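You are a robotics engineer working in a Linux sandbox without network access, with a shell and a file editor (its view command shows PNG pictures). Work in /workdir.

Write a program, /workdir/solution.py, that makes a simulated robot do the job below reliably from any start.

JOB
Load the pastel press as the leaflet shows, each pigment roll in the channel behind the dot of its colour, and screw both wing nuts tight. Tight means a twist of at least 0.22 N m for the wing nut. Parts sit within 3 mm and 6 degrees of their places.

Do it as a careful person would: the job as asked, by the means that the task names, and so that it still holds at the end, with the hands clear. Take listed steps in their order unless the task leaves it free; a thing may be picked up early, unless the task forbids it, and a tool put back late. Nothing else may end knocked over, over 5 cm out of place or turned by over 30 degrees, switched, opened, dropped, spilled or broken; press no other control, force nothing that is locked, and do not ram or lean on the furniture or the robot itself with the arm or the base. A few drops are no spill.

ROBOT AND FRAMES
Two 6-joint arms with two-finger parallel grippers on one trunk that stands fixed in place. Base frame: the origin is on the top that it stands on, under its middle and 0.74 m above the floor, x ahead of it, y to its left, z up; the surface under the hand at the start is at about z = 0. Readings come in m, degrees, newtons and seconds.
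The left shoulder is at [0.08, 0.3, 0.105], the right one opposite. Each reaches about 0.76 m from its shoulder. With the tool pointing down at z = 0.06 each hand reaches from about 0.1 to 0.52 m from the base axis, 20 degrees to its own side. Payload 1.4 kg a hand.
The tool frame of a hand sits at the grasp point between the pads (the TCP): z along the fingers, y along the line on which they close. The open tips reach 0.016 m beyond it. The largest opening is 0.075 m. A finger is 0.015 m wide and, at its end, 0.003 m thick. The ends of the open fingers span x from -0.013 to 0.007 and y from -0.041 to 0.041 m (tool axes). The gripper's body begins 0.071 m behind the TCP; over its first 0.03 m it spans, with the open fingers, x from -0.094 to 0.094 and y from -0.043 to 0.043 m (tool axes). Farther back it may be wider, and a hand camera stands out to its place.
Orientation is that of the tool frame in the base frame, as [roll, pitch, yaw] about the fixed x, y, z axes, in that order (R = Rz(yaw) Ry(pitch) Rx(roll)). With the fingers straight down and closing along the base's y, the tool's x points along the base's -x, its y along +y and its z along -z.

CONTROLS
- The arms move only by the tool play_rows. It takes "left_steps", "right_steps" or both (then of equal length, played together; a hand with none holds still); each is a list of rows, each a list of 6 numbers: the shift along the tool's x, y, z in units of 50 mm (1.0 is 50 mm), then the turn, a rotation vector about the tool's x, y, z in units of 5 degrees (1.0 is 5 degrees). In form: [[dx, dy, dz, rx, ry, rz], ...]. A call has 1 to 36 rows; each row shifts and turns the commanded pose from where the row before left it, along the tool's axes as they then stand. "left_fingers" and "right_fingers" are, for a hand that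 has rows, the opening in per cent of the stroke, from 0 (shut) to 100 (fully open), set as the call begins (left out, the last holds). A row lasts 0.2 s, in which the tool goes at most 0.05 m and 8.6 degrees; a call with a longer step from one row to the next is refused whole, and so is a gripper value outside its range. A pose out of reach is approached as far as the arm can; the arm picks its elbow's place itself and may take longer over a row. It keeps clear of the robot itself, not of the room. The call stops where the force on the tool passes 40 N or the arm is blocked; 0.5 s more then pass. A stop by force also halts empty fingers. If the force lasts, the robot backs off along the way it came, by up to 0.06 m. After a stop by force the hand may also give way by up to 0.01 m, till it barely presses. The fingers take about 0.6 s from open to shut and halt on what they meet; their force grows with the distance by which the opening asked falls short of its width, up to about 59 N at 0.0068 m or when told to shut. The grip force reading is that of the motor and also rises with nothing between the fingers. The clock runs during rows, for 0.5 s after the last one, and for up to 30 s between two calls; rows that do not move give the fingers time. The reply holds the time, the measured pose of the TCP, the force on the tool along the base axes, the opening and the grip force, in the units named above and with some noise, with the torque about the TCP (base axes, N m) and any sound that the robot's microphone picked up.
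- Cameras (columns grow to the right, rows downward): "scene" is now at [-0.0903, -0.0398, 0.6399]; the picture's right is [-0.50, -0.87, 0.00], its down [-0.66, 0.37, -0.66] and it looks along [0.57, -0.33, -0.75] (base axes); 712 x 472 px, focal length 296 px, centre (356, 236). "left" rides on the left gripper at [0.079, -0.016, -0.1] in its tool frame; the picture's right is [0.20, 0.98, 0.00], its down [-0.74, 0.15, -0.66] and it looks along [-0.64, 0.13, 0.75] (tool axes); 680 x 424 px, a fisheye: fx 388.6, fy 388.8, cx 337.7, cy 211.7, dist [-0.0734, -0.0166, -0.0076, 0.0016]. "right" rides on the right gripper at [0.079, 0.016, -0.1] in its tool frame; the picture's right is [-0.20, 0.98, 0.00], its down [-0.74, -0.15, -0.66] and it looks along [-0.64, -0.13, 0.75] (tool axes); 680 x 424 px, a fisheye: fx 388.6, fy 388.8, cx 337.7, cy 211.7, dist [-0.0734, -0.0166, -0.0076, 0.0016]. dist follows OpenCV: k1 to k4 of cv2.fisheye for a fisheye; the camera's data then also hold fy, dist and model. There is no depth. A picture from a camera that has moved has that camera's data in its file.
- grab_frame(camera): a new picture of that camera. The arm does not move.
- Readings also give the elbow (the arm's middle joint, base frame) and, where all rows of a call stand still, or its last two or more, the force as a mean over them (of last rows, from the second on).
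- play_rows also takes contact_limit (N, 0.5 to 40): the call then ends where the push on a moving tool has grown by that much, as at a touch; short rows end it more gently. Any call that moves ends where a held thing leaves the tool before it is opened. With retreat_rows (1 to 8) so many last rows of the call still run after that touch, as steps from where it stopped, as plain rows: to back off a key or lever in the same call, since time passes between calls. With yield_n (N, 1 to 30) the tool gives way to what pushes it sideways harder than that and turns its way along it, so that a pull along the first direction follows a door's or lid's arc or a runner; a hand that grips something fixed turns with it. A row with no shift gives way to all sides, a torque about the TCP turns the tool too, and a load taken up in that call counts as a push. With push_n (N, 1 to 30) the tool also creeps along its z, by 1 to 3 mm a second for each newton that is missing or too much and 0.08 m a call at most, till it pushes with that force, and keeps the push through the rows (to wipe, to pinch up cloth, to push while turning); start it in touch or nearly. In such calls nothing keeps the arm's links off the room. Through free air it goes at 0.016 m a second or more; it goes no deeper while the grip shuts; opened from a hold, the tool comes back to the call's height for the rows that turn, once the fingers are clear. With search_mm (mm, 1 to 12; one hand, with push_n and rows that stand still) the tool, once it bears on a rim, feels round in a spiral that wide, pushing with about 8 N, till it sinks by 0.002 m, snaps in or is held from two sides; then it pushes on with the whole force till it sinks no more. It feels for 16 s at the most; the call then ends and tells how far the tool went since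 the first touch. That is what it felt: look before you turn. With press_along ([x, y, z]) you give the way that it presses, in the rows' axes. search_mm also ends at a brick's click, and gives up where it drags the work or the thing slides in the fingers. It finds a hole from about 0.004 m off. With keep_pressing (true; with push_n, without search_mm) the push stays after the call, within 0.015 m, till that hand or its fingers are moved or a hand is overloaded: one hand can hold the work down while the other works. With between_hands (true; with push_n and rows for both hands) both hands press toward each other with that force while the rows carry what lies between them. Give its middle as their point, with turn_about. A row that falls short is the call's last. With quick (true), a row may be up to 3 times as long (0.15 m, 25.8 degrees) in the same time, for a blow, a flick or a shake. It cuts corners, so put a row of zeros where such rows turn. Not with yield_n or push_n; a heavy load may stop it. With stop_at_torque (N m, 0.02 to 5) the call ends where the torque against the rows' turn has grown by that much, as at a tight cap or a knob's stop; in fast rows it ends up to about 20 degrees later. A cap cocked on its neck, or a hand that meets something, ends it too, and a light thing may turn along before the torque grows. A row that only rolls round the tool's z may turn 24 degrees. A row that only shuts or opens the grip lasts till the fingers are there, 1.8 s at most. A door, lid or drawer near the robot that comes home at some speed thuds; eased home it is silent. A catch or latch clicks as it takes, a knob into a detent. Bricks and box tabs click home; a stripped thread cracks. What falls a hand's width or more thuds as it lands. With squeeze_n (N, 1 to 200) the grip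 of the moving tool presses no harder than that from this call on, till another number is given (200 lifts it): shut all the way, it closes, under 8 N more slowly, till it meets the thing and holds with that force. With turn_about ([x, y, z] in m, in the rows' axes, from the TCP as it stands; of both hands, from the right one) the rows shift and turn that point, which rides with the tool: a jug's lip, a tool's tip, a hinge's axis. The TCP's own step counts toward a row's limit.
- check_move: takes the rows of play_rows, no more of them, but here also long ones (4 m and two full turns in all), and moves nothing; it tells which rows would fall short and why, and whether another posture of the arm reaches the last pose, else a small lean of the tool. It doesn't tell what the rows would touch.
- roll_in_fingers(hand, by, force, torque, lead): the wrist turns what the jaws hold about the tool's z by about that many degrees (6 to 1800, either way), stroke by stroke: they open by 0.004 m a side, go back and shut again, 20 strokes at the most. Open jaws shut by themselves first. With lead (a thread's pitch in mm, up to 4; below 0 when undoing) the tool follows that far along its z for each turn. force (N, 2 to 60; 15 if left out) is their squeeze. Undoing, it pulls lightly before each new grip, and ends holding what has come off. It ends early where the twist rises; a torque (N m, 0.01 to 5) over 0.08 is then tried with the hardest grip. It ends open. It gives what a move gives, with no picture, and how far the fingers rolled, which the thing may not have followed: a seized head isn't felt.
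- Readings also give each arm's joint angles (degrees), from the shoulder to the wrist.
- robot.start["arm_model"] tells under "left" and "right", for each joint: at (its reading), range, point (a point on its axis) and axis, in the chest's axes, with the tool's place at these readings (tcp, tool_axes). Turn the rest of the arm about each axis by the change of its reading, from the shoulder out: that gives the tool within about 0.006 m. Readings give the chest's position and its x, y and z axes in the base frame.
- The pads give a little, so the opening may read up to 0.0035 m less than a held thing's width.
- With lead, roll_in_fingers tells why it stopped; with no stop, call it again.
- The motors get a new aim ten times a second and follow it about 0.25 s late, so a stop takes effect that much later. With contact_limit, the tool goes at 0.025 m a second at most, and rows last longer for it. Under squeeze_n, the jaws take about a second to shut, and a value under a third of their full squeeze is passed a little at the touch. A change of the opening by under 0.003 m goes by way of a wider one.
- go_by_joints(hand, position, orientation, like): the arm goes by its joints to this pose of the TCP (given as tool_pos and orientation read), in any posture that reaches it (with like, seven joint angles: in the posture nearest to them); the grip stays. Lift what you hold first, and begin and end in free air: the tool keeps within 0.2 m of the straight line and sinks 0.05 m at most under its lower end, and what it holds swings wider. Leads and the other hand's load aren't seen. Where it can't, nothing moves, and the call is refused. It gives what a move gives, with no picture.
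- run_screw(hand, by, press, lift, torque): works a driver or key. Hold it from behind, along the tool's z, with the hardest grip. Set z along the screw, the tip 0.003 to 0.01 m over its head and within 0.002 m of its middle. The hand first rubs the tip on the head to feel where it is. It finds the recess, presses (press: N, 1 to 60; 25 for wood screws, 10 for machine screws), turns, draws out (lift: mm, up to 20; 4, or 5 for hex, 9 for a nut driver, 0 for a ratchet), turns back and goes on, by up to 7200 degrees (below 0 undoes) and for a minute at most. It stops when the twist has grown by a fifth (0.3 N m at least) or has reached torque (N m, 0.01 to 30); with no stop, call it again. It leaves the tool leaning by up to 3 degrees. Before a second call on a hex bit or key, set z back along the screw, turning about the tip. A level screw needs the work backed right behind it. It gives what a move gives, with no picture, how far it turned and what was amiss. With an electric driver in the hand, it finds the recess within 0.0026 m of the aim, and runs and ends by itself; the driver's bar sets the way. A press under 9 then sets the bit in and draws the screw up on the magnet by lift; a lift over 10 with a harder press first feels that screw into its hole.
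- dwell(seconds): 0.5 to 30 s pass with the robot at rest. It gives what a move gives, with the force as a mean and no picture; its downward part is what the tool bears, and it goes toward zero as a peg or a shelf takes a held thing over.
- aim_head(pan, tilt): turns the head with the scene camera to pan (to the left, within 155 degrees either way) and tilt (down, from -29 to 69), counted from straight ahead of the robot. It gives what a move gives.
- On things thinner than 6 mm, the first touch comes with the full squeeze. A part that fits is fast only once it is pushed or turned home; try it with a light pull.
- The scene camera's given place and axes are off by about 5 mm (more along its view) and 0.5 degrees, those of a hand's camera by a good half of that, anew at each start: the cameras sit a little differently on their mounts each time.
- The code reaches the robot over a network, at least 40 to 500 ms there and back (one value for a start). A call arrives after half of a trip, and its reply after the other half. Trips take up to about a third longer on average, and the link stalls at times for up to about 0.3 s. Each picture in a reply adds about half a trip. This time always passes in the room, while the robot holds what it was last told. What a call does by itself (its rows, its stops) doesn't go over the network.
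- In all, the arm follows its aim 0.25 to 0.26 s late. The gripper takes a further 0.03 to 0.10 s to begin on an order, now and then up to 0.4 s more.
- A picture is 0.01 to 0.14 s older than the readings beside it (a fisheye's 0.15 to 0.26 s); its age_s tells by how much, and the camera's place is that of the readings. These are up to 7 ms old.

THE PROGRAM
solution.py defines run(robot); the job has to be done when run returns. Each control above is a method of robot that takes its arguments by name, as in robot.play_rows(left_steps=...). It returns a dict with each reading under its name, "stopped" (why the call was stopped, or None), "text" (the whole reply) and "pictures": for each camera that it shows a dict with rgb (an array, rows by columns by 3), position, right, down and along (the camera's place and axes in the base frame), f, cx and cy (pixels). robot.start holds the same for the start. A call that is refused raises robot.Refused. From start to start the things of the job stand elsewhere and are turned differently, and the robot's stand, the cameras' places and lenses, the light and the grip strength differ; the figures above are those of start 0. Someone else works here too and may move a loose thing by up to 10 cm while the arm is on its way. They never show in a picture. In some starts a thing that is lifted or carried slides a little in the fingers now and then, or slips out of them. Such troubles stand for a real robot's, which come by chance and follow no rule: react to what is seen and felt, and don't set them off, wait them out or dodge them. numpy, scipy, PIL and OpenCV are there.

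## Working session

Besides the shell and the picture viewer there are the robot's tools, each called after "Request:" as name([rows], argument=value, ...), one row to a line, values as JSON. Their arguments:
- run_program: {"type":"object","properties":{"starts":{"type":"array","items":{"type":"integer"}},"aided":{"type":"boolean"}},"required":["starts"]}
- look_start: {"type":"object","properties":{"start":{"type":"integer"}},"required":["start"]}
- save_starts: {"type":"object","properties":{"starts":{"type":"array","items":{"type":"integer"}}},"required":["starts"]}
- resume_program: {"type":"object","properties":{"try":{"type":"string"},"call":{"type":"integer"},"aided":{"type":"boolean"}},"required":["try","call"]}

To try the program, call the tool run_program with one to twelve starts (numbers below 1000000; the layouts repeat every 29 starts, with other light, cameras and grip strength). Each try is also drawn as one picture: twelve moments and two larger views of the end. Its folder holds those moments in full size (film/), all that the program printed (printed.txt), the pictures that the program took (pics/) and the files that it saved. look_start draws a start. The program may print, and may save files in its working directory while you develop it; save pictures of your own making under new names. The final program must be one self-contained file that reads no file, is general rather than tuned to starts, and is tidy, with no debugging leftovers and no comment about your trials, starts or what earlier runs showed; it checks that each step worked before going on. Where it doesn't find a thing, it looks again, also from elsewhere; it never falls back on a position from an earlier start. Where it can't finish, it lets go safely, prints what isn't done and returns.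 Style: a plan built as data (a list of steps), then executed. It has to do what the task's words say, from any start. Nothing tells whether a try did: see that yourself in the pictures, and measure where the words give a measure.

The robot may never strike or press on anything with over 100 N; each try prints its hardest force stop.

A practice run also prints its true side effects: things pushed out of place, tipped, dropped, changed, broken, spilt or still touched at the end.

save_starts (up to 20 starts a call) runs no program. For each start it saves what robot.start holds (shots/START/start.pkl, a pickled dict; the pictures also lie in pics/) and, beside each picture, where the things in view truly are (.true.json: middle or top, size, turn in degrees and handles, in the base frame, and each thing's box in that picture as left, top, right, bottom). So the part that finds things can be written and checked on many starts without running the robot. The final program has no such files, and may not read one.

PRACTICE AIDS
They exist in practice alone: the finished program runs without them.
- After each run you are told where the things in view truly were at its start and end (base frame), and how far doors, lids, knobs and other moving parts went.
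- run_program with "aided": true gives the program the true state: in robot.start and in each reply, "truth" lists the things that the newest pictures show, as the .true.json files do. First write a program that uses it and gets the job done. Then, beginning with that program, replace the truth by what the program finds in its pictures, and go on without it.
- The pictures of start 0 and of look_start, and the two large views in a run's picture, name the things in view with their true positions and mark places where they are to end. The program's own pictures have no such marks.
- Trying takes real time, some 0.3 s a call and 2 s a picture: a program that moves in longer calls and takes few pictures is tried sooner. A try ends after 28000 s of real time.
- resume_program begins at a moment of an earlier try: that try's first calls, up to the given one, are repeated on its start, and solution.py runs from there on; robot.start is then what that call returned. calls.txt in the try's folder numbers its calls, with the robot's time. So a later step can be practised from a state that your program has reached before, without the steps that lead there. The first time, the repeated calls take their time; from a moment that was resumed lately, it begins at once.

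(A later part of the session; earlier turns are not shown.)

```bash
cd /workdir; cat src/20_view.py src/30_shapes.py
```

```text
# -------------------------------------------------------------------------------------- vision

class View:
    """One picture with its lens, the camera's pose and a mask of what the robot hides."""

    def __init__(self, picture):
        self.rgb = np.asarray(picture["rgb"])
        self.height, self.width = self.rgb.shape[:2]
        axes = np.array([picture["right"], picture["down"], picture["along"]]).T
        self.read_pose = pose(squared_up(axes), picture["position"])
        self.pose = self.read_pose
        self.focal = np.array([picture["f"], picture.get("fy", picture["f"])])
        self.centre = np.array([picture["cx"], picture["cy"]])
        self.lens = picture.get("dist")
        self.hidden = np.zeros((self.height, self.width), bool)
        self.blocks = []
        red, green, blue = np.moveaxis(self.rgb.astype(np.float32), 2, 0)
        self.channels = np.dstack([red + green + blue, 4 * (red - green), 1.5 * (red + green) - 3 * blue])

    def _bent(self, angle):
        square, k = angle * angle, self.lens
        return angle * (1 + square * (k[0] + square * (k[1] + square * (k[2] + square * k[3]))))

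    def pixels(self, points):
        """Where points, given in the camera's axes, show in the picture."""
        p = np.asarray(points, float)
        if self.lens is None:
            return p[..., :2] / np.maximum(p[..., 2:], 1e-3) * self.focal + self.centre
        radius = np.hypot(p[..., 0], p[..., 1]) + 1e-12
        angle = np.minimum(np.arctan2(radius, p[..., 2]), 1.25)
        return p[..., :2] * (self._bent(angle) / radius)[..., None] * self.focal + self.centre

    def project(self, points):
        return self.pixels(apply(inverse(self.pose), points))

    def rays(self, pixels):
        """The directions of pixels, in the camera's axes."""
        m = (np.asarray(pixels, float) - self.centre) / self.focal
        if self.lens is None:
            return unit(np.concatenate([m, np.ones_like(m[..., :1])], -1))
        radius, table = np.linalg.norm(m, axis=-1) + 1e-12, np.linspace(0, 1.25, 400)
        angle = np.interp(radius, self._bent(table), table)
        return np.concatenate([m * (np.sin(angle) / radius)[..., None], np.cos(angle)[..., None]], -1)

    def on_plane(self, pixels, height):
        ray = self.rays(pixels) @ self.pose[:3, :3].T
        return self.pose[:3, 3] + ray * (height - self.pose[2, 3]) / np.minimum(ray[..., 2:], -1e-3)

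    def shows(self, pixels, border=3):
        u, v = pixels[..., 0], pixels[..., 1]
        inside = (u > border) & (u < self.width - 1 - border) & (v > border) & (v < self.height - 1 - border)
        rows = np.clip(np.rint(v), 0, self.height - 1).astype(int)
        columns = np.clip(np.rint(u), 0, self.width - 1).astype(int)
        return inside & ~self.hidden[rows, columns]

    def sample(self, pixels, image=None, smooth=cv2.INTER_LINEAR):
        image = self.channels if image is None else image
        grid = np.asarray(pixels, np.float32).reshape(len(pixels), -1, 2)
        found = cv2.remap(image, grid, None, smooth, borderMode=cv2.BORDER_REPLICATE)
        return found.reshape(pixels.shape[:-1] + image.shape[2:])

    def nearest_edges(self, pixels, normals, reach, signs):
        """For each pixel, the offset along its normal of the best edge near it, and its contrast."""
        steps = np.arange(-reach - 1.5, reach + 1.51, 0.5)
        tangents = normals[:, ::-1] * (1, -1)
        grid = (pixels[:, None, None] + steps[:, None, None] * normals[:, None, None]
                + np.array([-1.0, 0.0, 1.0])[:, None] * tangents[:, None, None])
        profile = self.sample(grid, smooth=cv2.INTER_CUBIC).mean(2)
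        profile /= (profile[..., 0].mean(1) + 30)[:, None, None]
        slope, steps = (profile[:, 4:] - profile[:, :-4]) / 2, steps[2:-2]
        signed = np.maximum(np.einsum("nsc,nc->ns", slope, signs), 0)
        size = np.where(signs.any(1)[:, None], signed, np.linalg.norm(slope, axis=2))
        peaks = (size[:, 1:-1] > size[:, :-2]) & (size[:, 1:-1] >= size[:, 2:])
        merit = np.sqrt(size[:, 1:-1]) * peaks * np.exp(-2 * (steps[1:-1] / reach) ** 2)
        n, k = np.arange(len(pixels)), merit.argmax(1) + 1
        before, top, after = size[n, k - 1], size[n, k], size[n, k + 1]
        nudge = np.clip((before - after) / np.minimum(before - 2 * top + after, -1e-9), -1, 1)
        return steps[k] + nudge / 4, top * (merit.max(1) > 0)

    @cached_property
    def edge_distances(self):
        """For each of eight directions, every pixel's distance from an edge that runs that way."""
        soft = cv2.GaussianBlur(self.channels, (0, 0), 1.0)
        light = soft[..., :1] + 30
        dx, dy = (cv2.Sobel(soft, cv2.CV_32F, *order, scale=0.125) / light for order in ((1, 0), (0, 1)))
        angle = np.arctan2(2 * (dx * dy).sum(2), (dx * dx - dy * dy).sum(2)) / 2
        size = np.sqrt((dx * dx + dy * dy).sum(2)) * 1000
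        edges = cv2.Canny((size * np.cos(angle)).astype(np.int16), (size * np.sin(angle)).astype(np.int16),
                          15, 35, L2gradient=True) > 0
        near = [edges & ~self.hidden & (np.abs(wrap(angle - k * np.pi / 8, np.pi)) < 20 * DEG) for k in range(8)]
        return np.dstack([cv2.distanceTransform((~m).astype(np.uint8), cv2.DIST_L2, 3) for m in near])


class Outline:
    """Points on the edges of a thing, in mm and in its own axes, as seen from one place.

    `inside` gives the colour change expected on stepping across an edge to its left as seen from
    the camera, in the view's three channels; without it any change will do.
    """

    def __init__(self):
        self.parts = []

    def add(self, points, tangents, keep=True, inside=(0, 0, 0)):
        points = np.asarray(points, float)
        rows = np.hstack([points * MM, np.broadcast_to(unit(tangents), points.shape),
                          np.broadcast_to(unit(inside), points.shape)])
        self.parts.append(rows[np.broadcast_to(keep, len(points))])

    def line(self, a, b, step=4.0, **options):
        a, b = np.array(a, float), np.array(b, float)
        count = max(1, round(np.linalg.norm(b - a) / step))
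        self.add(a + (np.arange(count) + 0.5)[:, None] / count * (b - a), b - a, **options)

    def arc(self, centre, radius, count=16, middle=0.0, span=2 * np.pi, **options):
        angle = middle + ((np.arange(count) + 0.5) / count - 0.5) * span
        c, s, zero = np.cos(angle), np.sin(angle), np.zeros(count)
        self.add(np.add(centre, radius * np.stack([c, s, zero], 1)), np.stack([-s, c, zero], 1), **options)

    def column(self, eye, x, y, radius, bottom, top, step=3.0, **options):
        """The two sides of an upright cylinder; returns the direction from it to the eye."""
        facing = np.arctan2(eye[1] - y, eye[0] - x)
        distance = np.hypot(eye[0] - x, eye[1] - y)
        if distance > 3 * radius:
            for way in (1, -1):
                angle = facing + way * np.arccos(radius / distance)
                foot = (x + radius * np.cos(angle), y + radius * np.sin(angle))
                ends = [(*foot, bottom), (*foot, top)][::way]
                self.line(*ends, step, **options)
        return facing

    def rim(self, eye, x0, x1, y0, y1, z, step=4.0, which="all", sides=(0, 1, 2, 3), **options):
        """A level rectangle: all sides, those that face the eye ("near") or the others ("far")."""
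        corners = [(x0, y0, z), (x1, y0, z), (x1, y1, z), (x0, y1, z)]
        near = [eye[1] < y0, eye[0] > x1, eye[1] > y1, eye[0] < x0]
        for i in sides:
            if which == "all" or near[i] == (which == "near"):
                self.line(corners[i], corners[(i + 1) % 4], step, **options)

    def silhouette(self, eye, bodies, step=2.0, **options):
        """The outer edge of some convex bodies together, each given by its corners."""
        ahead = unit(-eye)
        right = unit(cross(ahead, np.eye(3)[np.abs(ahead).argmin()]))

        def flat(points):
            local = (points - eye) @ np.array([right, cross(ahead, right), ahead]).T
            return (1000 * local[:, :2] / local[:, 2:]).astype(np.float32)
        hulls = [body[cv2.convexHull(flat(body), clockwise=True, returnPoints=False).ravel()] for body in bodies]
        for hull in hulls:
            sides = np.roll(hull, -1, 0) - hull
            lengths = np.linalg.norm(np.cross(sides, ahead), axis=1) + 1e-9
            ends = np.cumsum(lengths)
            marks = np.arange(step / 2, ends[-1], step)
            side = np.searchsorted(ends, marks)
            points = hull[side] + sides[side] * (1 - (ends[side] - marks) / lengths[side])[:, None]
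            keep = np.ones(len(points), bool)
            for other in (flat(other) for other in hulls if other is not hull):
                along, to = unit(np.roll(other, -1, 0) - other), flat(points)[:, None] - other
                keep &= (along[:, 0] * to[..., 1] - along[:, 1] * to[..., 0]).max(1) > 3
            self.add(points, sides[side], keep, **options)

    def behind(self, eye, low, high):
        """Drop the points so far that a box hides."""
        rows = self.rows()
        self.parts = [rows[~box_hides(eye * MM, rows[:, :3], np.multiply(low, MM), np.multiply(high, MM))]]

    def rows(self):
        return np.vstack(self.parts) if self.parts else np.zeros((0, 9))


def box_hides(eye, points, low, high):
    ray = points - eye
    ray = np.where(np.abs(ray) < 1e-9, 1e-9, ray)
    a, b = (low - eye) / ray, (high - eye) / ray
    enters, leaves = np.minimum(a, b).max(1), np.maximum(a, b).min(1)
    return (enters < leaves) & (leaves > 0) & (enters < 1 - 0.5 * MM / np.linalg.norm(ray, axis=1))


def seen_edges(view, shape, place):
    """The points of a shape at `place` that the view shows: points, pixels, normals, signs."""
    relative = inverse(view.pose) @ place
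    rows = shape(inverse(relative)[:3, 3] / MM).rows()
    points = rows[:, :3]
    in_camera = apply(relative, points)
    pixels = view.pixels(in_camera)
    keep = (in_camera[:, 2] > 0.02) & view.shows(pixels)
    for frame, low, high in view.blocks:
        into = inverse(frame)
        keep &= ~box_hides(apply(into, view.pose[:3, 3]), apply(into @ place, points), low, high)
    along = unit(view.pixels(apply(relative, points + 0.2 * MM * rows[:, 3:6])) - pixels)
    return points[keep], pixels[keep], along[keep, ::-1] * (1, -1), rows[keep, 6:]


@dataclass
class Fit:
    """A pose found in a picture, what the picture says about it, and how well the edges agree."""
    place: np.ndarray
    information: np.ndarray
    share: float = 0.0
    count: int = 0
    score: float = -np.inf

    def noise(self):
        """The covariance of the pose, allowing for errors that neighbouring edge points share."""
        vague = np.linalg.inv(spread([100] * 3, [30] * 3))
        return 4 * np.linalg.inv(self.information + vague) + spread([0.1] * 3, [0.04] * 3)


def best_fit(fits):
    return max(fits, key=lambda fit: fit.score)


def fit_edges(view, shape, expected, doubt, start=None, reaches=(8, 5, 3, 2, 2)):
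    """Move a shape from `start` onto the picture's edges, held near `expected` by the covariance."""
    place = expected if start is None else start
    stiffness = np.linalg.inv(doubt)
    to_camera = inverse(view.pose)
    for reach in reaches:
        points, pixels, normals, signs = seen_edges(view, shape, place)
        if len(points) < 8:
            return Fit(expected, np.zeros((6, 6)))
        offsets, contrast = view.nearest_edges(pixels, normals, reach, signs)
        targets = pixels + offsets[:, None] * normals
        trust = np.clip((contrast - 0.015) / 0.08, 0, 1)
        for _ in range(3):
            relative = to_camera @ place
            in_camera = apply(relative, points)
            here = view.pixels(in_camera)
            moved = view.pixels(in_camera[:, None] + 1e-5 * relative[:3, :3].T)
            slope = np.einsum("nkc,nc->nk", moved - here[:, None], normals) / 1e-5
            jacobian = np.hstack([slope, np.cross(points, slope)])
            miss = ((here - targets) * normals).sum(1)
            weight = trust / (1 + (miss / (0.25 * reach)) ** 2) / (0.35 * reach) ** 2
            information = jacobian.T @ (jacobian * weight[:, None])
            away = untwist(inverse(expected) @ place)
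            pull = jacobian.T @ (weight * miss) + stiffness @ away
            place = place @ twist(-np.linalg.solve(information + stiffness, pull))
    agree = (contrast > 0.025) * np.exp(-(miss / 0.9) ** 2)
    return Fit(place, information, float(agree.mean()), len(points), float(agree.sum() - away @ stiffness @ away / 2))


def rough_scores(view, rows, expected, twists, tolerance):
    """How well outline points lie on edges, for many small moves away from a pose at once."""
    relative = inverse(view.pose) @ expected
    turns = relative[:3, :3] @ Rotation.from_rotvec(twists[:, 3:]).as_matrix()
    points = rows[:, :3] @ turns.transpose(0, 2, 1) + apply(relative, twists[:, :3])[:, None]
    pixels = view.pixels(points)
    along = view.pixels(points + MM * rows[:, 3:6] @ turns.transpose(0, 2, 1)) - pixels
    way = np.rint(np.arctan2(-along[..., 0], along[..., 1]) * 8 / np.pi).astype(int) % 8
    u, v = np.moveaxis(np.clip(np.rint(pixels), 0, (view.width - 1, view.height - 1)).astype(int), 2, 0)
    closeness = np.maximum(0, 1 - view.edge_distances[v, u, way] / tolerance)
    return np.where(view.shows(pixels), closeness, 0.25).mean(1)


def search_edges(view, shape, expected, doubt, draws=1500, tries=5):
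    """Scatter poses as the covariance allows, close in on the best and fit the most promising."""
    random, root = np.random.default_rng(0), np.linalg.cholesky(doubt)
    rows = shape(apply(inverse(expected), view.pose[:3, 3]) / MM).rows()
    rows = rows[random.permutation(len(rows))[:90]]
    twists = random.normal(size=(draws, 6)) @ root.T
    for tolerance, scatter in ((14, 0.25), (8, 0.1), (5, 0.04)):
        best = twists[np.argsort(-rough_scores(view, rows, expected, twists, tolerance))[:draws // 30]]
        twists = np.vstack([best, np.repeat(best, 15, 0) + scatter * random.normal(size=(15 * len(best), 6)) @ root.T])
    starts = [np.zeros(6)]
    for draw in twists[np.argsort(-rough_scores(view, rows, expected, twists, 4))]:
        if len(starts) < tries and all(np.linalg.norm(np.linalg.solve(root, draw - s)) > 0.8 for s in starts):
            starts.append(draw)
    return best_fit(fit_edges(view, shape, expected, doubt, expected @ twist(start)) for start in starts)


# -------------------------------------------------------------------------------------- shapes
# Outlines are in mm. The press's axes: origin on the table midway between the studs, x along them
# towards the tray. A mould's and a nut's: origin in the middle of the underside, x lengthwise.

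OPEN = 75.0 * MM
BOARD_TOP, BOARD_HALF = 10.0 * MM, np.array([380, 150]) * MM
BED_TOP, LOWER_SEAT = 23.4 * MM, 24.0 * MM
STUD_X = 69.0 * MM
STUD_TOP = 74.0 * MM
CHANNEL_PITCH = 34.5 * MM
DOT_Y = -41.7 * MM
MOULD_LENGTH, MOULD_WIDTH = 166.0 * MM, 58.0 * MM
LOWER_HEIGHT, UPPER_HEIGHT = 18.0 * MM, 20.0 * MM
NUT_SEAT = LOWER_SEAT + LOWER_HEIGHT + UPPER_HEIGHT
ROLL_RADIUS, ROLL_LENGTH = 8.0 * MM, 45.0 * MM
TRAY = (172, 348, -5, 75)                        # mm
SHEET_HEIGHT, SHEET_SLANT = 305, 60 * DEG        # the leaflet, in mm up from its foot
DARKER, LIGHTER = (-1, 0, 0), (1, 0, 0)

# The corners of one finger, outwards from its pad: the tip's outer, inner and back corner, the
# kink and the shoulder on its outer side, and a point far up the pad's back edge.
FINGER = np.array([(6.4, 2.7, 15.5), (5.4, 0.2, 15.7), (-6.1, -0.2, 14.2),
                   (6.5, 7.5, -12.1), (6.4, 20.9, -44.1), (-41.9, 1.65, -25.9)])


def fingers_outline(opening):
    def shape(eye):
        outline = Outline()
        for way in (1, -1):
            outer, inner, back, kink, shoulder, heel = (FINGER + (0, opening / MM / 2, 0)) * (1, way, 1)
            edges = [(kink, shoulder, 4), (outer, kink, 4), (inner, outer, 1), (back, inner, 3), (heel, back, 4)]
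            for a, b, step in edges:
                outline.line(*(b, a)[::way], step, inside=DARKER)
        return outline
    return shape


def fingers_mask(view, tool, opening):
    """What the fingers, their carriers and the lens's rim hide in a hand's picture."""
    mask = np.zeros(view.hidden.shape, np.uint8)
    base = np.array([(7, 26, -52), (7, 25, -72), (7, -2, -72), (-50, -1, -60)])
    parts = [FINGER[:4], np.vstack([FINGER[2:], base])]
    for way in (1, -1):
        for part in parts:
            corners = (part + (0, opening / MM / 2, 0)) * (1, way, 1) * MM
            edges = corners[:, None, None] + np.linspace(0, 1, 7)[:, None] * (corners[:, None] - corners[:, None, None])
            for a in view.project(apply(tool, edges.reshape(-1, 3))).reshape(len(corners), -1, 2):
                cv2.fillConvexPoly(mask, cv2.convexHull(a.astype(np.int32)), 1)
    carrier = np.stack([np.full(9, 9.0), np.linspace(-65, 65, 9), np.full(9, -64.0)], 1) * MM
    line = view.project(apply(tool, carrier))
    cv2.fillPoly(mask, [np.vstack([line, (line[-1, 0], 500), (line[0, 0], 500)]).astype(np.int32)], 1)
    rows, columns = np.mgrid[:view.height, :view.width]
    return (cv2.dilate(mask, np.ones((7, 7), np.uint8)) > 0) | (np.hypot(columns - view.centre[0], rows - view.centre[1]) > 350)


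def press_outline(eye):
    """The bed with its dots and studs, and the four cleats round it."""
    outline, top = Outline(), BED_TOP / MM
    outline.rim(eye, -95, 95, -52, 40, top, which="far")
    for x in (-CHANNEL_PITCH, 0, CHANNEL_PITCH):
        outline.arc((x / MM, DOT_Y / MM, top), 7.1, 20)
    outline.rim(eye, -60.6, 60.6, -67.3, -53, 18, 5, sides=(0, 1, 3))
    outline.rim(eye, -60.6, 60.6, 41, 55.3, 18, 5, sides=(1, 2, 3))
    outline.rim(eye, 96, 110.8, -52.5, 40.5, 18, 5, sides=(0, 1, 2))
    outline.rim(eye, -110.8, -96, -52.5, 40.5, 18, 5, sides=(0, 2, 3))
    outline.behind(eye, (-95, -52, 10), (95, 40, top - 0.1))
    studs = (-STUD_X / MM, STUD_X / MM)
    for x in studs:
        outline.behind(eye, (x - 5, -5, 20), (x + 5, 5, 76))
    for x in studs:
        facing = outline.column(eye, x, 0, 4.0, 27, 71)
        outline.arc((x, 0, top), 4.0, 5, facing, 2.0)
        outline.arc((x, 0, STUD_TOP / MM), 3.1, 5, facing + np.pi, 2.0)
    return outline


def slab_outline(eye, height):
    outline, a, b = Outline(), MOULD_LENGTH / MM / 2, MOULD_WIDTH / MM / 2
    outline.rim(eye, -a, a, -b, b, 0, which="near")
    outline.rim(eye, -a, a, -b, b, height, which="far")
    for x in (-a, a):
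        for y in (-b, b):
            if eye[0] / x > 1 or eye[1] / y > 1:
                outline.line((x, y, 0), (x, y, height))
    return outline, (-a, a, -b, b)


def lower_outline(eye):
    top = LOWER_HEIGHT / MM
    outline, sides = slab_outline(eye, top)
    outline.rim(eye, *sides, top, which="near", inside=LIGHTER)
    for x in (-STUD_X, STUD_X):
        outline.arc((x / MM, 0, top), 4.2, inside=DARKER)
    for x in np.array([-1, 0, 1]) * CHANNEL_PITCH / MM:
        outline.rim(eye, x - 8.4, x + 8.4, -23.7, 23.7, top, inside=DARKER)
    return outline


def upper_outline(eye):
    top = UPPER_HEIGHT / MM
    outline, sides = slab_outline(eye, top)
    outline.rim(eye, *sides, top - 2, which="near")
    for x in (-STUD_X, STUD_X):
        outline.arc((x / MM, 0, top), 4.4)
    return outline


def ring(radius, z):
    angles = np.arange(24) * np.pi / 12
    return np.stack([radius * np.cos(angles), radius * np.sin(angles), np.full(24, z)], 1)


WING = np.array([(x, y, z) for x, z in ((7, 2.2), (20.4, 9.4), (20.5, 22.3), (17.9, 24.9), (12.5, 24.6), (7, 10))
                 for y in (-1.8, 1.8)])
NUT_BODIES = [np.vstack([ring(8.8, 0), ring(8.8, 10.9)]), WING, WING * (-1, 1, 1)]
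ROLL_BODY = np.vstack([ring(6.6, -22.5), ring(8.0, -20.5), ring(8.0, 20.5), ring(6.6, 22.5)])[:, [0, 2, 1]]


def nut_outline(eye):
    outline = Outline()
    outline.silhouette(eye, NUT_BODIES, 1.5, inside=(0, 0, 1))
    return outline


def roll_outline(colour, eye):
    """Most of the points are on the ends, since the length tells the distance better than the girth."""
    outline = Outline()
    outline.silhouette(eye, [ROLL_BODY], 0.8, inside={"red": (0, 1, 0), "yellow": (0, -0.3, 1), "blue": (0, -0.3, -1)}[colour])
    rows = outline.rows()
    outline.parts = [rows[(np.abs(rows[:, 4]) < 0.9) | (np.arange(len(rows)) % 4 == 0)]]
    return outline
```

```bash
cd /workdir; cat src/60_job.py src/65_parts.py src/45_room.py
```

```text
# ----------------------------------------------------------------------------------- the bench

LEAFLET, STUDS = ("sheet", "stand"), (("stud", -1), ("stud", 1))
LEAFLET_PLAY = 30 * MM   # the leaflet is pushed no more once its middle has moved this far


def leaning(hand, point, heading, least=0, opening=OPEN, margin=12 * MM):
    """The most upright pose of the tool at a point that the arm can take, if there is any."""
    for lean in np.arange(least, 70, 3) * DEG:
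        target = pose(pointing(heading, lean), point)
        if hand.gap(target, opening) > margin:
            return target


def beyond_board(point):
    """How far a point in the press's axes lies outside the board's edge; below zero inside it."""
    return float(np.max(np.abs(point[:2]) - BOARD_HALF))


class Job:
    """The robot, its working hand, and what is known of the things on the table."""

    def __init__(self, robot):
        self.robot, self.room, self.hand = robot, Room(), None
        self.board_seen = self.leaflet = self.first_leaflet = None
        self.holding = self.held = self.jaws = self.taken_at = None
        self.lower = Mould("lower mould", lower_outline, "white", LOWER_HEIGHT, LOWER_SEAT, 0.12, True)
        self.upper = Mould("upper mould", upper_outline, "steel", UPPER_HEIGHT, LOWER_SEAT + LOWER_HEIGHT, 0.22, False)
        self.rolls = [Roll(colour) for colour in ("red", "yellow", "blue")]
        self.nuts = [Nut("first wing nut"), Nut("second wing nut")]
        self.parts = [self.lower, self.upper, *self.rolls, *self.nuts]
        self.channels = {}

    def press(self):
        return self.hand.calibration.press()

    def place(self, part):
        return self.hand.tool() @ self.held if part is self.holding else self.press() @ part.spot

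    def note(self, part, place):
        part.spot = None if place is None else inverse(self.press()) @ place
        self.furnish()

    def hold(self, part, held):
        """Take note that the fingers hold a part, which has this pose in the tool's axes."""
        if part is not self.holding:
            self.hand.bear(-9.81 * part.mass * UP, apply(held, part.middle))
        self.holding, self.held, self.hand.held = part, held, moved_balls(held, part.balls())
        self.furnish()

    def still_holds(self):
        return self.holding is not None and abs(self.hand.opening() - self.jaws.width) < 3.5 * MM

    def release(self):
        part, place = self.holding, self.holding and self.place(self.holding)
        self.holding, self.hand.held = None, np.zeros((0, 4))
        self.hand.bear(np.zeros(3))
        if part:
            self.note(part, place)

    def furnish(self):
        """Enter the board, the press, the tray, the leaflet and the parts in the room."""
        press = self.press()
        boxes = {"board": ((-380, -150, 0), (380, 150, 10)), "cleats": ((-111, -67.5, 0), (111, 55.5, 18)),
                 "bed": ((-95, -52, 0), (95, 40, BED_TOP / MM)), "tray": ((TRAY[0], TRAY[2], 0), (TRAY[1], TRAY[3], 18))}
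        for name, corners in boxes.items():
            self.room.put(name, press, *corners)
        for end in (-1, 1):
            self.room.put(("stud", end), press @ shift(end * STUD_X), (-4, -4, 0), (4, 4, STUD_TOP / MM))
        if self.leaflet is not None:
            self.room.put("sheet", press @ self.leaflet @ pose(about_x(SHEET_SLANT)), (-210, 0, -6), (210, SHEET_HEIGHT, 0))
            self.room.put("stand", press @ self.leaflet, (-210, 0, 0), (210, 193, 4))
        for part in self.parts:
            self.room.remove(part.name)
            if part.spot is not None and part is not self.holding:
                self.room.put(part.name, self.place(part), part.low, part.high)

    def head_view(self, pan, tilt):
        reply = self.robot.aim_head(pan=float(pan / DEG), tilt=float(tilt / DEG))
        view = View(self.robot.grab_frame(camera="scene")["pictures"]["scene"])
        for side in ("left", "right"):
            arm = Arm(self.robot.start, side)
            hide_balls(view, arm_balls(arm, arm.solve(read_tool(reply, side))[0], hand_balls(side, 75)))
        return view

    def screen(self, view, target=None):
        """Tell a view which parts may hide the target, which is a part or else the press."""
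        targets = [target] if target else self.fitted_moulds()
        view.blocks = [(self.place(part), (part.low - 1.2) * MM, (part.high + 1.2) * MM)
                       for part in self.parts if part.spot is not None and part not in targets]

    def fitted_moulds(self):
        return [mould for mould in (self.lower, self.upper) if mould.fitted]

    def loaded_outline(self, eye):
        """The press with the moulds that are in it."""
        outline = press_outline(eye)
        for mould in self.fitted_moulds():
            seat = mould.seat * UP
            outline.behind(eye, mould.low + seat / MM - 1.2, mould.high + seat / MM + 1.2)
            outline.parts.append(mould.shape(eye - seat / MM).rows() + np.pad(seat, (0, 6)))
        return outline

    def fix(self, view):
        """Improve the calibration with what the view shows of the press; tells whether it showed."""
        calibration = self.hand.calibration
        doubt = calibration.press_doubt()
        draws, tries = (9000, 8) if np.trace(doubt[:3, :3]) > (10 * MM) ** 2 else (300, 2)
        self.screen(view)
        fit = search_edges(view, self.loaded_outline, self.press(), 2 * doubt, draws, tries)
        DEV(self, None, "  fix", fit=fit, by=untwist(inverse(self.press()) @ fit.place))
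        if fit.share < 0.55 or fit.count < 40:
            return False
        calibration.see_press(inverse(view.pose) @ fit.place, fit.noise())
        view.pose = calibration.camera()
        self.furnish()
        return True

    def look(self):
        view = self.hand.look()
        self.fix(view)
        return view

    def track(self, part, view, doubt, draws=600):
        """Find a part in a view near where it is expected; tells whether it showed."""
        self.screen(view, part)
        fit = search_edges(view, part.shape, self.place(part), doubt, draws, 3)
        DEV(self, view, "track " + part.name, [(part.shape, fit.place)], fit=fit, by=untwist(inverse(self.place(part)) @ fit.place), part=part)
        shows = part.shows_in(fit)
        if shows:
            self.note(part, fit.place)
        return shows

    def discover(self, part, view, masks):
        """Search all of a view for a part, on the board or beside it."""
        self.screen(view, part)
        others = [self.place(other)[:3, 3] for other in self.parts if other.spot is not None and other is not part]
        fits = [fit for fit in part.search(view, masks, self.room)
                if beyond_board(apply(inverse(self.press()), fit.place[:3, 3])) < 0.12
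                and all(np.linalg.norm(fit.place[:3, 3] - other) > 13 * MM for other in others)]
        if fits:
            fit = max(fits, key=lambda fit: (fit.share - 0.45) * np.sqrt(fit.count))
            DEV(self, view, "found " + part.name, [(part.shape, fit.place)], fit=fit, part=part)
            self.note(part, fit.place)


def find_press(job):
    for pan in (-15, 10, -45, 40):
        fit = find_board(job.head_view(pan * DEG, 50 * DEG))
        if fit.share > 0.55 and fit.count > 120:
            job.board_seen = fit.place
            side = "left" if fit.place[1, 3] > 0 else "right"
            job.hand = Hand(job.robot, side, job.room, flat_pose(*fit.place[:2, 3], yaw_of(fit.place)))
            return job.furnish()
    raise Trouble("the work board does not show")


def perch(job, swing):
    """Draw the hand in, lift it above everything and swing the arm towards the robot's middle."""
    hand, options = job.hand, []
    start, goal = hand.joints(), np.array([-swing if hand.side == "left" else swing, -28, 80, 80, 90, 0]) * DEG
    postures = [np.array([-26, 95, 80, 90, 0]) * DEG, goal[1:]] if hand.tool()[2, 3] < 0.25 else [goal[1:]]
    for dodge in np.arange(-15, 16, 5) * DEG:
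        corners = [start, *(np.append(start[0] + dodge, posture) for posture in postures), goal]
        path = [start] + [q for a, b in zip(corners, corners[1:]) for q in hand.joint_line(a, b)]
        options.append((min(hand.spare(path, 20 * MM), 0) - abs(dodge) / (5 * DEG) * MM, dodge, path))
    DEV(job, None, "perch", options=[o[0] / MM for o in options])
    hand.run(max(options)[2])


def see_leaflet(job, pan):
    """Search the head camera's picture for the leaflet; tells whether it showed beyond doubt."""
    view = job.head_view(pan, 52 * DEG)
    fit = find_leaflet(view)
    DEV(job, view, "leaflet", [(leaflet_outline, fit.place)], fit=fit)
    if fit.share < 0.85 or fit.count < 55:
        return False
    job.leaflet = job.first_leaflet = inverse(job.board_seen) @ fit.place
    job.furnish()
    return True


def locate_leaflet(job):
    see_leaflet(job, -35 * DEG)
    for swing, pan in ((35, -35), (0, -15), (35, -60), (0, 30)):
        perch(job, swing)
        if see_leaflet(job, pan * DEG):
            return
    if job.leaflet is None:
        raise Trouble("the leaflet does not show")


def make_way(job, targets):
    """Where the arm would brush the leaflet at these poses, slide the leaflet's near end back a little."""
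    hand, middle = job.hand, np.array([0, 0.0965, 0])
    links = np.vstack([hand.body(hand.arm.solve(target)[0]) for target in targets])

    def clear():
        return job.room.gap_to(LEAFLET, links) > 10 * MM

    def moved():
        return np.linalg.norm(apply(job.leaflet, middle) - apply(job.first_leaflet, middle))
    if clear() or moved() > LEAFLET_PLAY:
        return False
    sheet = job.press() @ job.leaflet
    back, near = yaw_of(sheet) + np.pi / 2, np.sign(apply(inverse(sheet), (*hand.arm.foot, 0))[0])
    options = []
    for x, lean, roll in grid((190, 170, 140, 110), (15, 30), (-90, 90)):
        R = pointing(back, lean * DEG, roll * DEG)
        touch = pose(R, apply(sheet, on_leaflet(near * x, 65)[0] * MM) - R @ (0, 0, 0.016))
        line = [shift(*about_z(back) @ (depth * MM, 0, 0)) @ touch for depth in (-35, 15, 25, 35, 45, 55, 65, 75)]
        room = min(hand.gap(line[0], 0), *(hand.gap(target, 0, LEAFLET) for target in line[:5]))
        options.append((min(room, 15 * MM) + x * 1e-5, len(options), line))
    room, _, line = max(options)
    DEV(job, None, "push", options=[round(o[0] / MM) for o in options])
    if room < 5 * MM:
        return False
    hand.go(line[0], 0, 25 * MM)
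    for target in line[1:]:
        if clear() or moved() > LEAFLET_PLAY or hand.gap(target, 0, LEAFLET) < 3 * MM:
            break
        hand.move(target, 5 * MM, free=False)
        view = job.head_view(np.arctan2(sheet[1, 3], sheet[0, 3]), 52 * DEG)
        fit = search_edges(view, leaflet_outline, job.board_seen @ job.leaflet, spread([6, 9, 1], [0.3, 0.3, 2]))
        job.leaflet = inverse(job.board_seen) @ fit.place
        job.furnish()
        DEV(job, view, "pushed", [(leaflet_outline, fit.place)], fit=fit, gap=job.room.gap_to(LEAFLET, links), moved=moved())
    hand.move(line[0], free=False)
    return True


def calibrate(job):
    """Look at the press from several sides, and at the hand's own fingers."""
    hand, views, fixed = job.hand, [], 0
    calibration = hand.calibration
    stations = [(0, 5, 0.05, 0.14), (-45, 15, 0.04, 0.13), (40, 15, 0.04, 0.13), (-20, 30, 0.02, 0.125), (0, 0, 0.09, 0.12),
                (20, 25, 0.05, 0.15), (-30, 5, 0.07, 0.13), (0, 20, 0.07, 0.16), (15, 5, 0.07, 0.13)]
    for turn, lean, back, height in stations:
        centre = job.press()[:3, 3]
        heading = hand.bearing(centre) + turn * DEG
        target = leaning(hand, centre + about_z(heading) @ (-back, 0, height), heading, lean)
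        if target is None or fixed >= 5:
            continue
        hand.go(target, OPEN, 25 * MM if fixed else 45 * MM)
        views.append(hand.look())
        fixed += job.fix(views[-1])
        DEV(job, views[-1], "cal", [(press_outline, job.press())], fixed=fixed)
        if len(views) == 3:
            blend = View(job.robot.start["pictures"][hand.side])
            blend.channels, blend.pose = np.mean([view.channels for view in views], 0), calibration.mount
            fit = search_edges(blend, fingers_outline(OPEN), np.eye(4), spread([3] * 3, [0.25] * 3))
            if fit.share > 0.5:
                calibration.see_fingers(inverse(calibration.mount) @ fit.place, fit.noise())
    if fixed < 4:
        raise Trouble("the hand's camera does not make out the press")




# ------------------------------------------------------------------- finding and picking parts

def look_at(job, point, distance, turn=0.0):
    """Bring the hand's camera to see a point just clear of the fingertips, from as near as it can."""
    hand, seat = job.hand, job.hand.calibration.seat()
    ray = about_y(10 * DEG) @ unit(-seat[:3, 3])
    for further, swing, lean in sorted(grid(np.arange(12) * 0.03, (0, -20, 20, -40, 40), (10, 0, 20, 30, 40)),
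                                       key=lambda row: row[0] * 400 + abs(row[1]) + abs(row[2] - 10) / 2):
        R = pointing(hand.bearing(point) + turn + swing * DEG, lean * DEG)
        target = pose(R, point - R @ (seat[:3, 3] + (distance + further) * ray))
        if hand.gap(target, OPEN) > 18 * MM:
            hand.go(target, OPEN)
            return job.look()


def survey(job, turn=0.0):
    """Look over the bench, stretch by stretch, till no part is missing."""
    stretches = [(-230, -20), (260, -15), (-130, -130), (-280, 70), (-330, -100), (120, 20), (290, -70), (-60, 100),
                 (100, -140), (350, 70), (-400, 0), (-200, -190), (0, 0), (400, -80), (230, 140)]
    for x, y in stretches:
        missing = [part for part in job.parts if part.spot is None]
        if not missing:
            return
        view = look_at(job, apply(job.press(), (x * MM, y * MM, 0.02)), 0.27, turn)
        if view is not None:
            masks = colour_masks(view, job.press())
            DEV(job, view, "survey")
            for part in missing:
                job.discover(part, view, masks)


def locate(job, part):
    """Look for a part from close by where it was last seen; if it is not there, look everywhere."""
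    for turn in np.array([0, 25, -25, 12]) * DEG:
        if part.spot is None:
            survey(job, turn)
        if part.spot is None:
            continue
        view = look_at(job, apply(job.place(part), part.middle), 0.21, turn)
        if view is not None and job.track(part, view, part.doubt(job.place(part))):
            return
        job.note(part, None)
        part.upset = True
        if view is not None:
            job.discover(part, view, colour_masks(view, job.press()))
    raise Trouble(f"the {part.name} does not show")


def close_in(job, part, target, heights, opening):
    """Come down over a part by stages, measuring it anew at each; `target` gives the pose for its place."""
    hand, doubt = job.hand, part.doubt(job.place(part))
    for stage, height in enumerate(heights):
        hand.go(hand.above(target(job.place(part)), height), opening, 15 * MM)
        before, view = job.place(part), job.look()
        if not job.track(part, view, doubt / (1 + 5 * stage)) or np.linalg.norm((job.place(part) - before)[:3, 3]) > 20 * MM:
            raise Trouble(f"the {part.name} is not where it was seen")
        job.note(part, part.settled(job.place(part), view.pose[:3, 3], job.room))


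def clearest_grasp(job, part, grasps, ignore=()):
    """Of some tool poses in a part's axes, taken from either side, the one with most room: (merit, pose)."""
    hand, options, ignore = job.hand, [], (part.name, *ignore)
    for rank, grasp in enumerate(grasps):
        for turned in (grasp, flat_pose(0, 0, np.pi) @ grasp):
            target = job.place(part) @ turned
            room = min(hand.grasp_gap(stage, part.JAWS.opening, ignore) for stage in (raised(target, 2 * MM), hand.above(target, 40 * MM)))
            twisted = abs(hand.arm.solve(target)[0][5])
            options.append((min(room, 12 * MM) - (0.3 * rank + twisted) * MM, len(options), turned))
    return max(options)[::2]


def pick(job, part, target, heights, jaws):
    """Grip a part at the pose that `target` gives for its place, and lift it."""
    hand = job.hand
    close_in(job, part, target, heights, jaws.opening)
    grasp = target(job.place(part))
    hand.move(raised(grasp, 3 * MM), 5 * MM)
    hand.arrive(grasp, 0.8 * MM)
    DEV(job, None, "at " + part.name, miss=hand.miss(grasp))
    hand.grip(0, 6, jaws.squeeze)
    if abs(hand.opening() - jaws.width) > 3.5 * MM:
        raise Trouble(f"the fingers did not close on the {part.name}")
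    held, job.taken_at, job.jaws = inverse(hand.tool()) @ job.place(part), inverse(job.press()) @ hand.tool(), jaws
    job.hold(part, shift(y=-apply(held, part.middle)[1]) @ held)
    on_studs = job.room.gap_to(STUDS, moved_balls(hand.tool(), hand.held)) < 0
    hand.move(hand.above(hand.tool(), 65 * MM if on_studs else 30 * MM), 8 * MM)


def check_hold(job, view):
    """Measure how the held part sits in the fingers."""
    part = job.holding
    if not job.still_holds():
        raise Trouble(f"the {part.name} has left the fingers")
    job.screen(view, part)
    fits = [search_edges(view, part.shape, job.place(part), part.HELD * widen, draws, 3) for widen, draws in ((0.1, 60), (6, 900))]
    fit = fits[1] if fits[1].share > fits[0].share + 0.12 else fits[0]
    DEV(job, view, "held " + part.name, [(part.shape, fit.place)], fit=fit, shares=[f.share for f in fits], by=untwist(inverse(job.place(part)) @ fit.place), part=part)
    if not part.shows_in(fit, True):
        raise Trouble(f"the {part.name} does not sit in the fingers as it should")
    job.hold(part, inverse(job.hand.tool()) @ fit.place)


def let_go(job, opening, lift=35 * MM):
    """Take the load off the arm, open the fingers and rise."""
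    hand = job.hand
    job.release()
    rise = hand.straight(hand.tool(), hand.above(hand.tool(), lift), 8 * MM)
    hand.run([hand.joints()] * 4 + rise, opening=opening, squeeze_n=200)


# ---------------------------------------------------------------------------------- clearances

def balls(a, b, radius):
    """A row of overlapping balls from one point to another: x, y, z and radius of each."""
    count = 2 + int(np.linalg.norm(np.subtract(b, a)) / (1.5 * radius))
    return np.column_stack([np.linspace(a, b, count), np.full(count, radius)])


def moved_balls(T, spheres):
    return np.column_stack([apply(T, spheres[:, :3]), spheres[:, 3]])


@cache
def hand_balls(side, opening_mm):
    """The gripper and its camera as balls in the tool's axes."""
    camera = (86, 17 if side == "right" else -17, -108)
    parts = [balls((-15, 0, -125), camera, 8), [(*camera, 24)], balls((-44, 0, -105), (-44, 0, -175), 32)]
    parts += [balls((-8, y, -76), (-82, y, -76), 15) for y in (-29, 0, 29)]
    for z, back, radius in ((13.5, -6.5, 2), (9, -11, 2.2), (3, -16, 2.6), (-4, -22, 3), (-12, -30, 4),
                            (-22, -38, 6), (-33, -52, 8), (-45, -80, 11), (-58, -100, 13)):
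        for y in (opening_mm / 2 + radius, -opening_mm / 2 - radius):
            parts.append(balls((6.4 - radius, y, z), (back + radius, y, z), radius))
    return np.vstack(parts) * MM


def arm_balls(arm, q, in_hand):
    """The links of an arm as balls, with those given in the tool's axes."""
    tool, p, axes = arm.chain(q)
    knuckle = p[2] + 0.06 * unit(cross(p[3] - p[2], axes[2])) + 0.015 * unit(p[3] - p[2])
    links = [(p[1], p[2], 0.042, 7), (p[2], knuckle, 0.056, 2), (knuckle, p[3], 0.04, 6), (p[3], p[4], 0.044, 3)]
    rows = [np.column_stack([a + np.arange(n)[:, None] / (n - 1) * (b - a), np.full(n, r)]) for a, b, r, n in links]
    return np.vstack(rows + [moved_balls(tool, in_hand)])


class Room:
    """What stands on the table, as boxes."""

    def __init__(self):
        self.boxes = {}
        self.put("table", np.eye(4), (-2000, -2000, -1000), (2000, 2000, 0))

    def put(self, name, place, low, high):
        """Enter a box by two corners, in mm and in the axes of `place`."""
        self.boxes[name] = (inverse(place @ shift(*np.add(low, high) * MM / 2))[:3], np.subtract(high, low) * MM / 2)

    def remove(self, name):
        self.boxes.pop(name, None)

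    def gaps(self, spheres, ignore=()):
        """How far each of the balls is from the nearest box."""
        frames, halves = (np.array(x) for x in zip(*(box for name, box in self.boxes.items() if name not in ignore)))
        beyond = np.abs(frames[..., :3] @ spheres[:, :3].T + frames[..., 3:]) - halves[..., None]
        distances = np.sqrt((np.maximum(beyond, 0) ** 2).sum(1)) + np.minimum(beyond.max(1), 0)
        return distances.min(0) - spheres[:, 3]

    def gap(self, spheres, ignore=()):
        return float(self.gaps(spheres, ignore).min())

    def gap_to(self, names, spheres):
        return self.gap(spheres, [name for name in self.boxes if name not in names])
```

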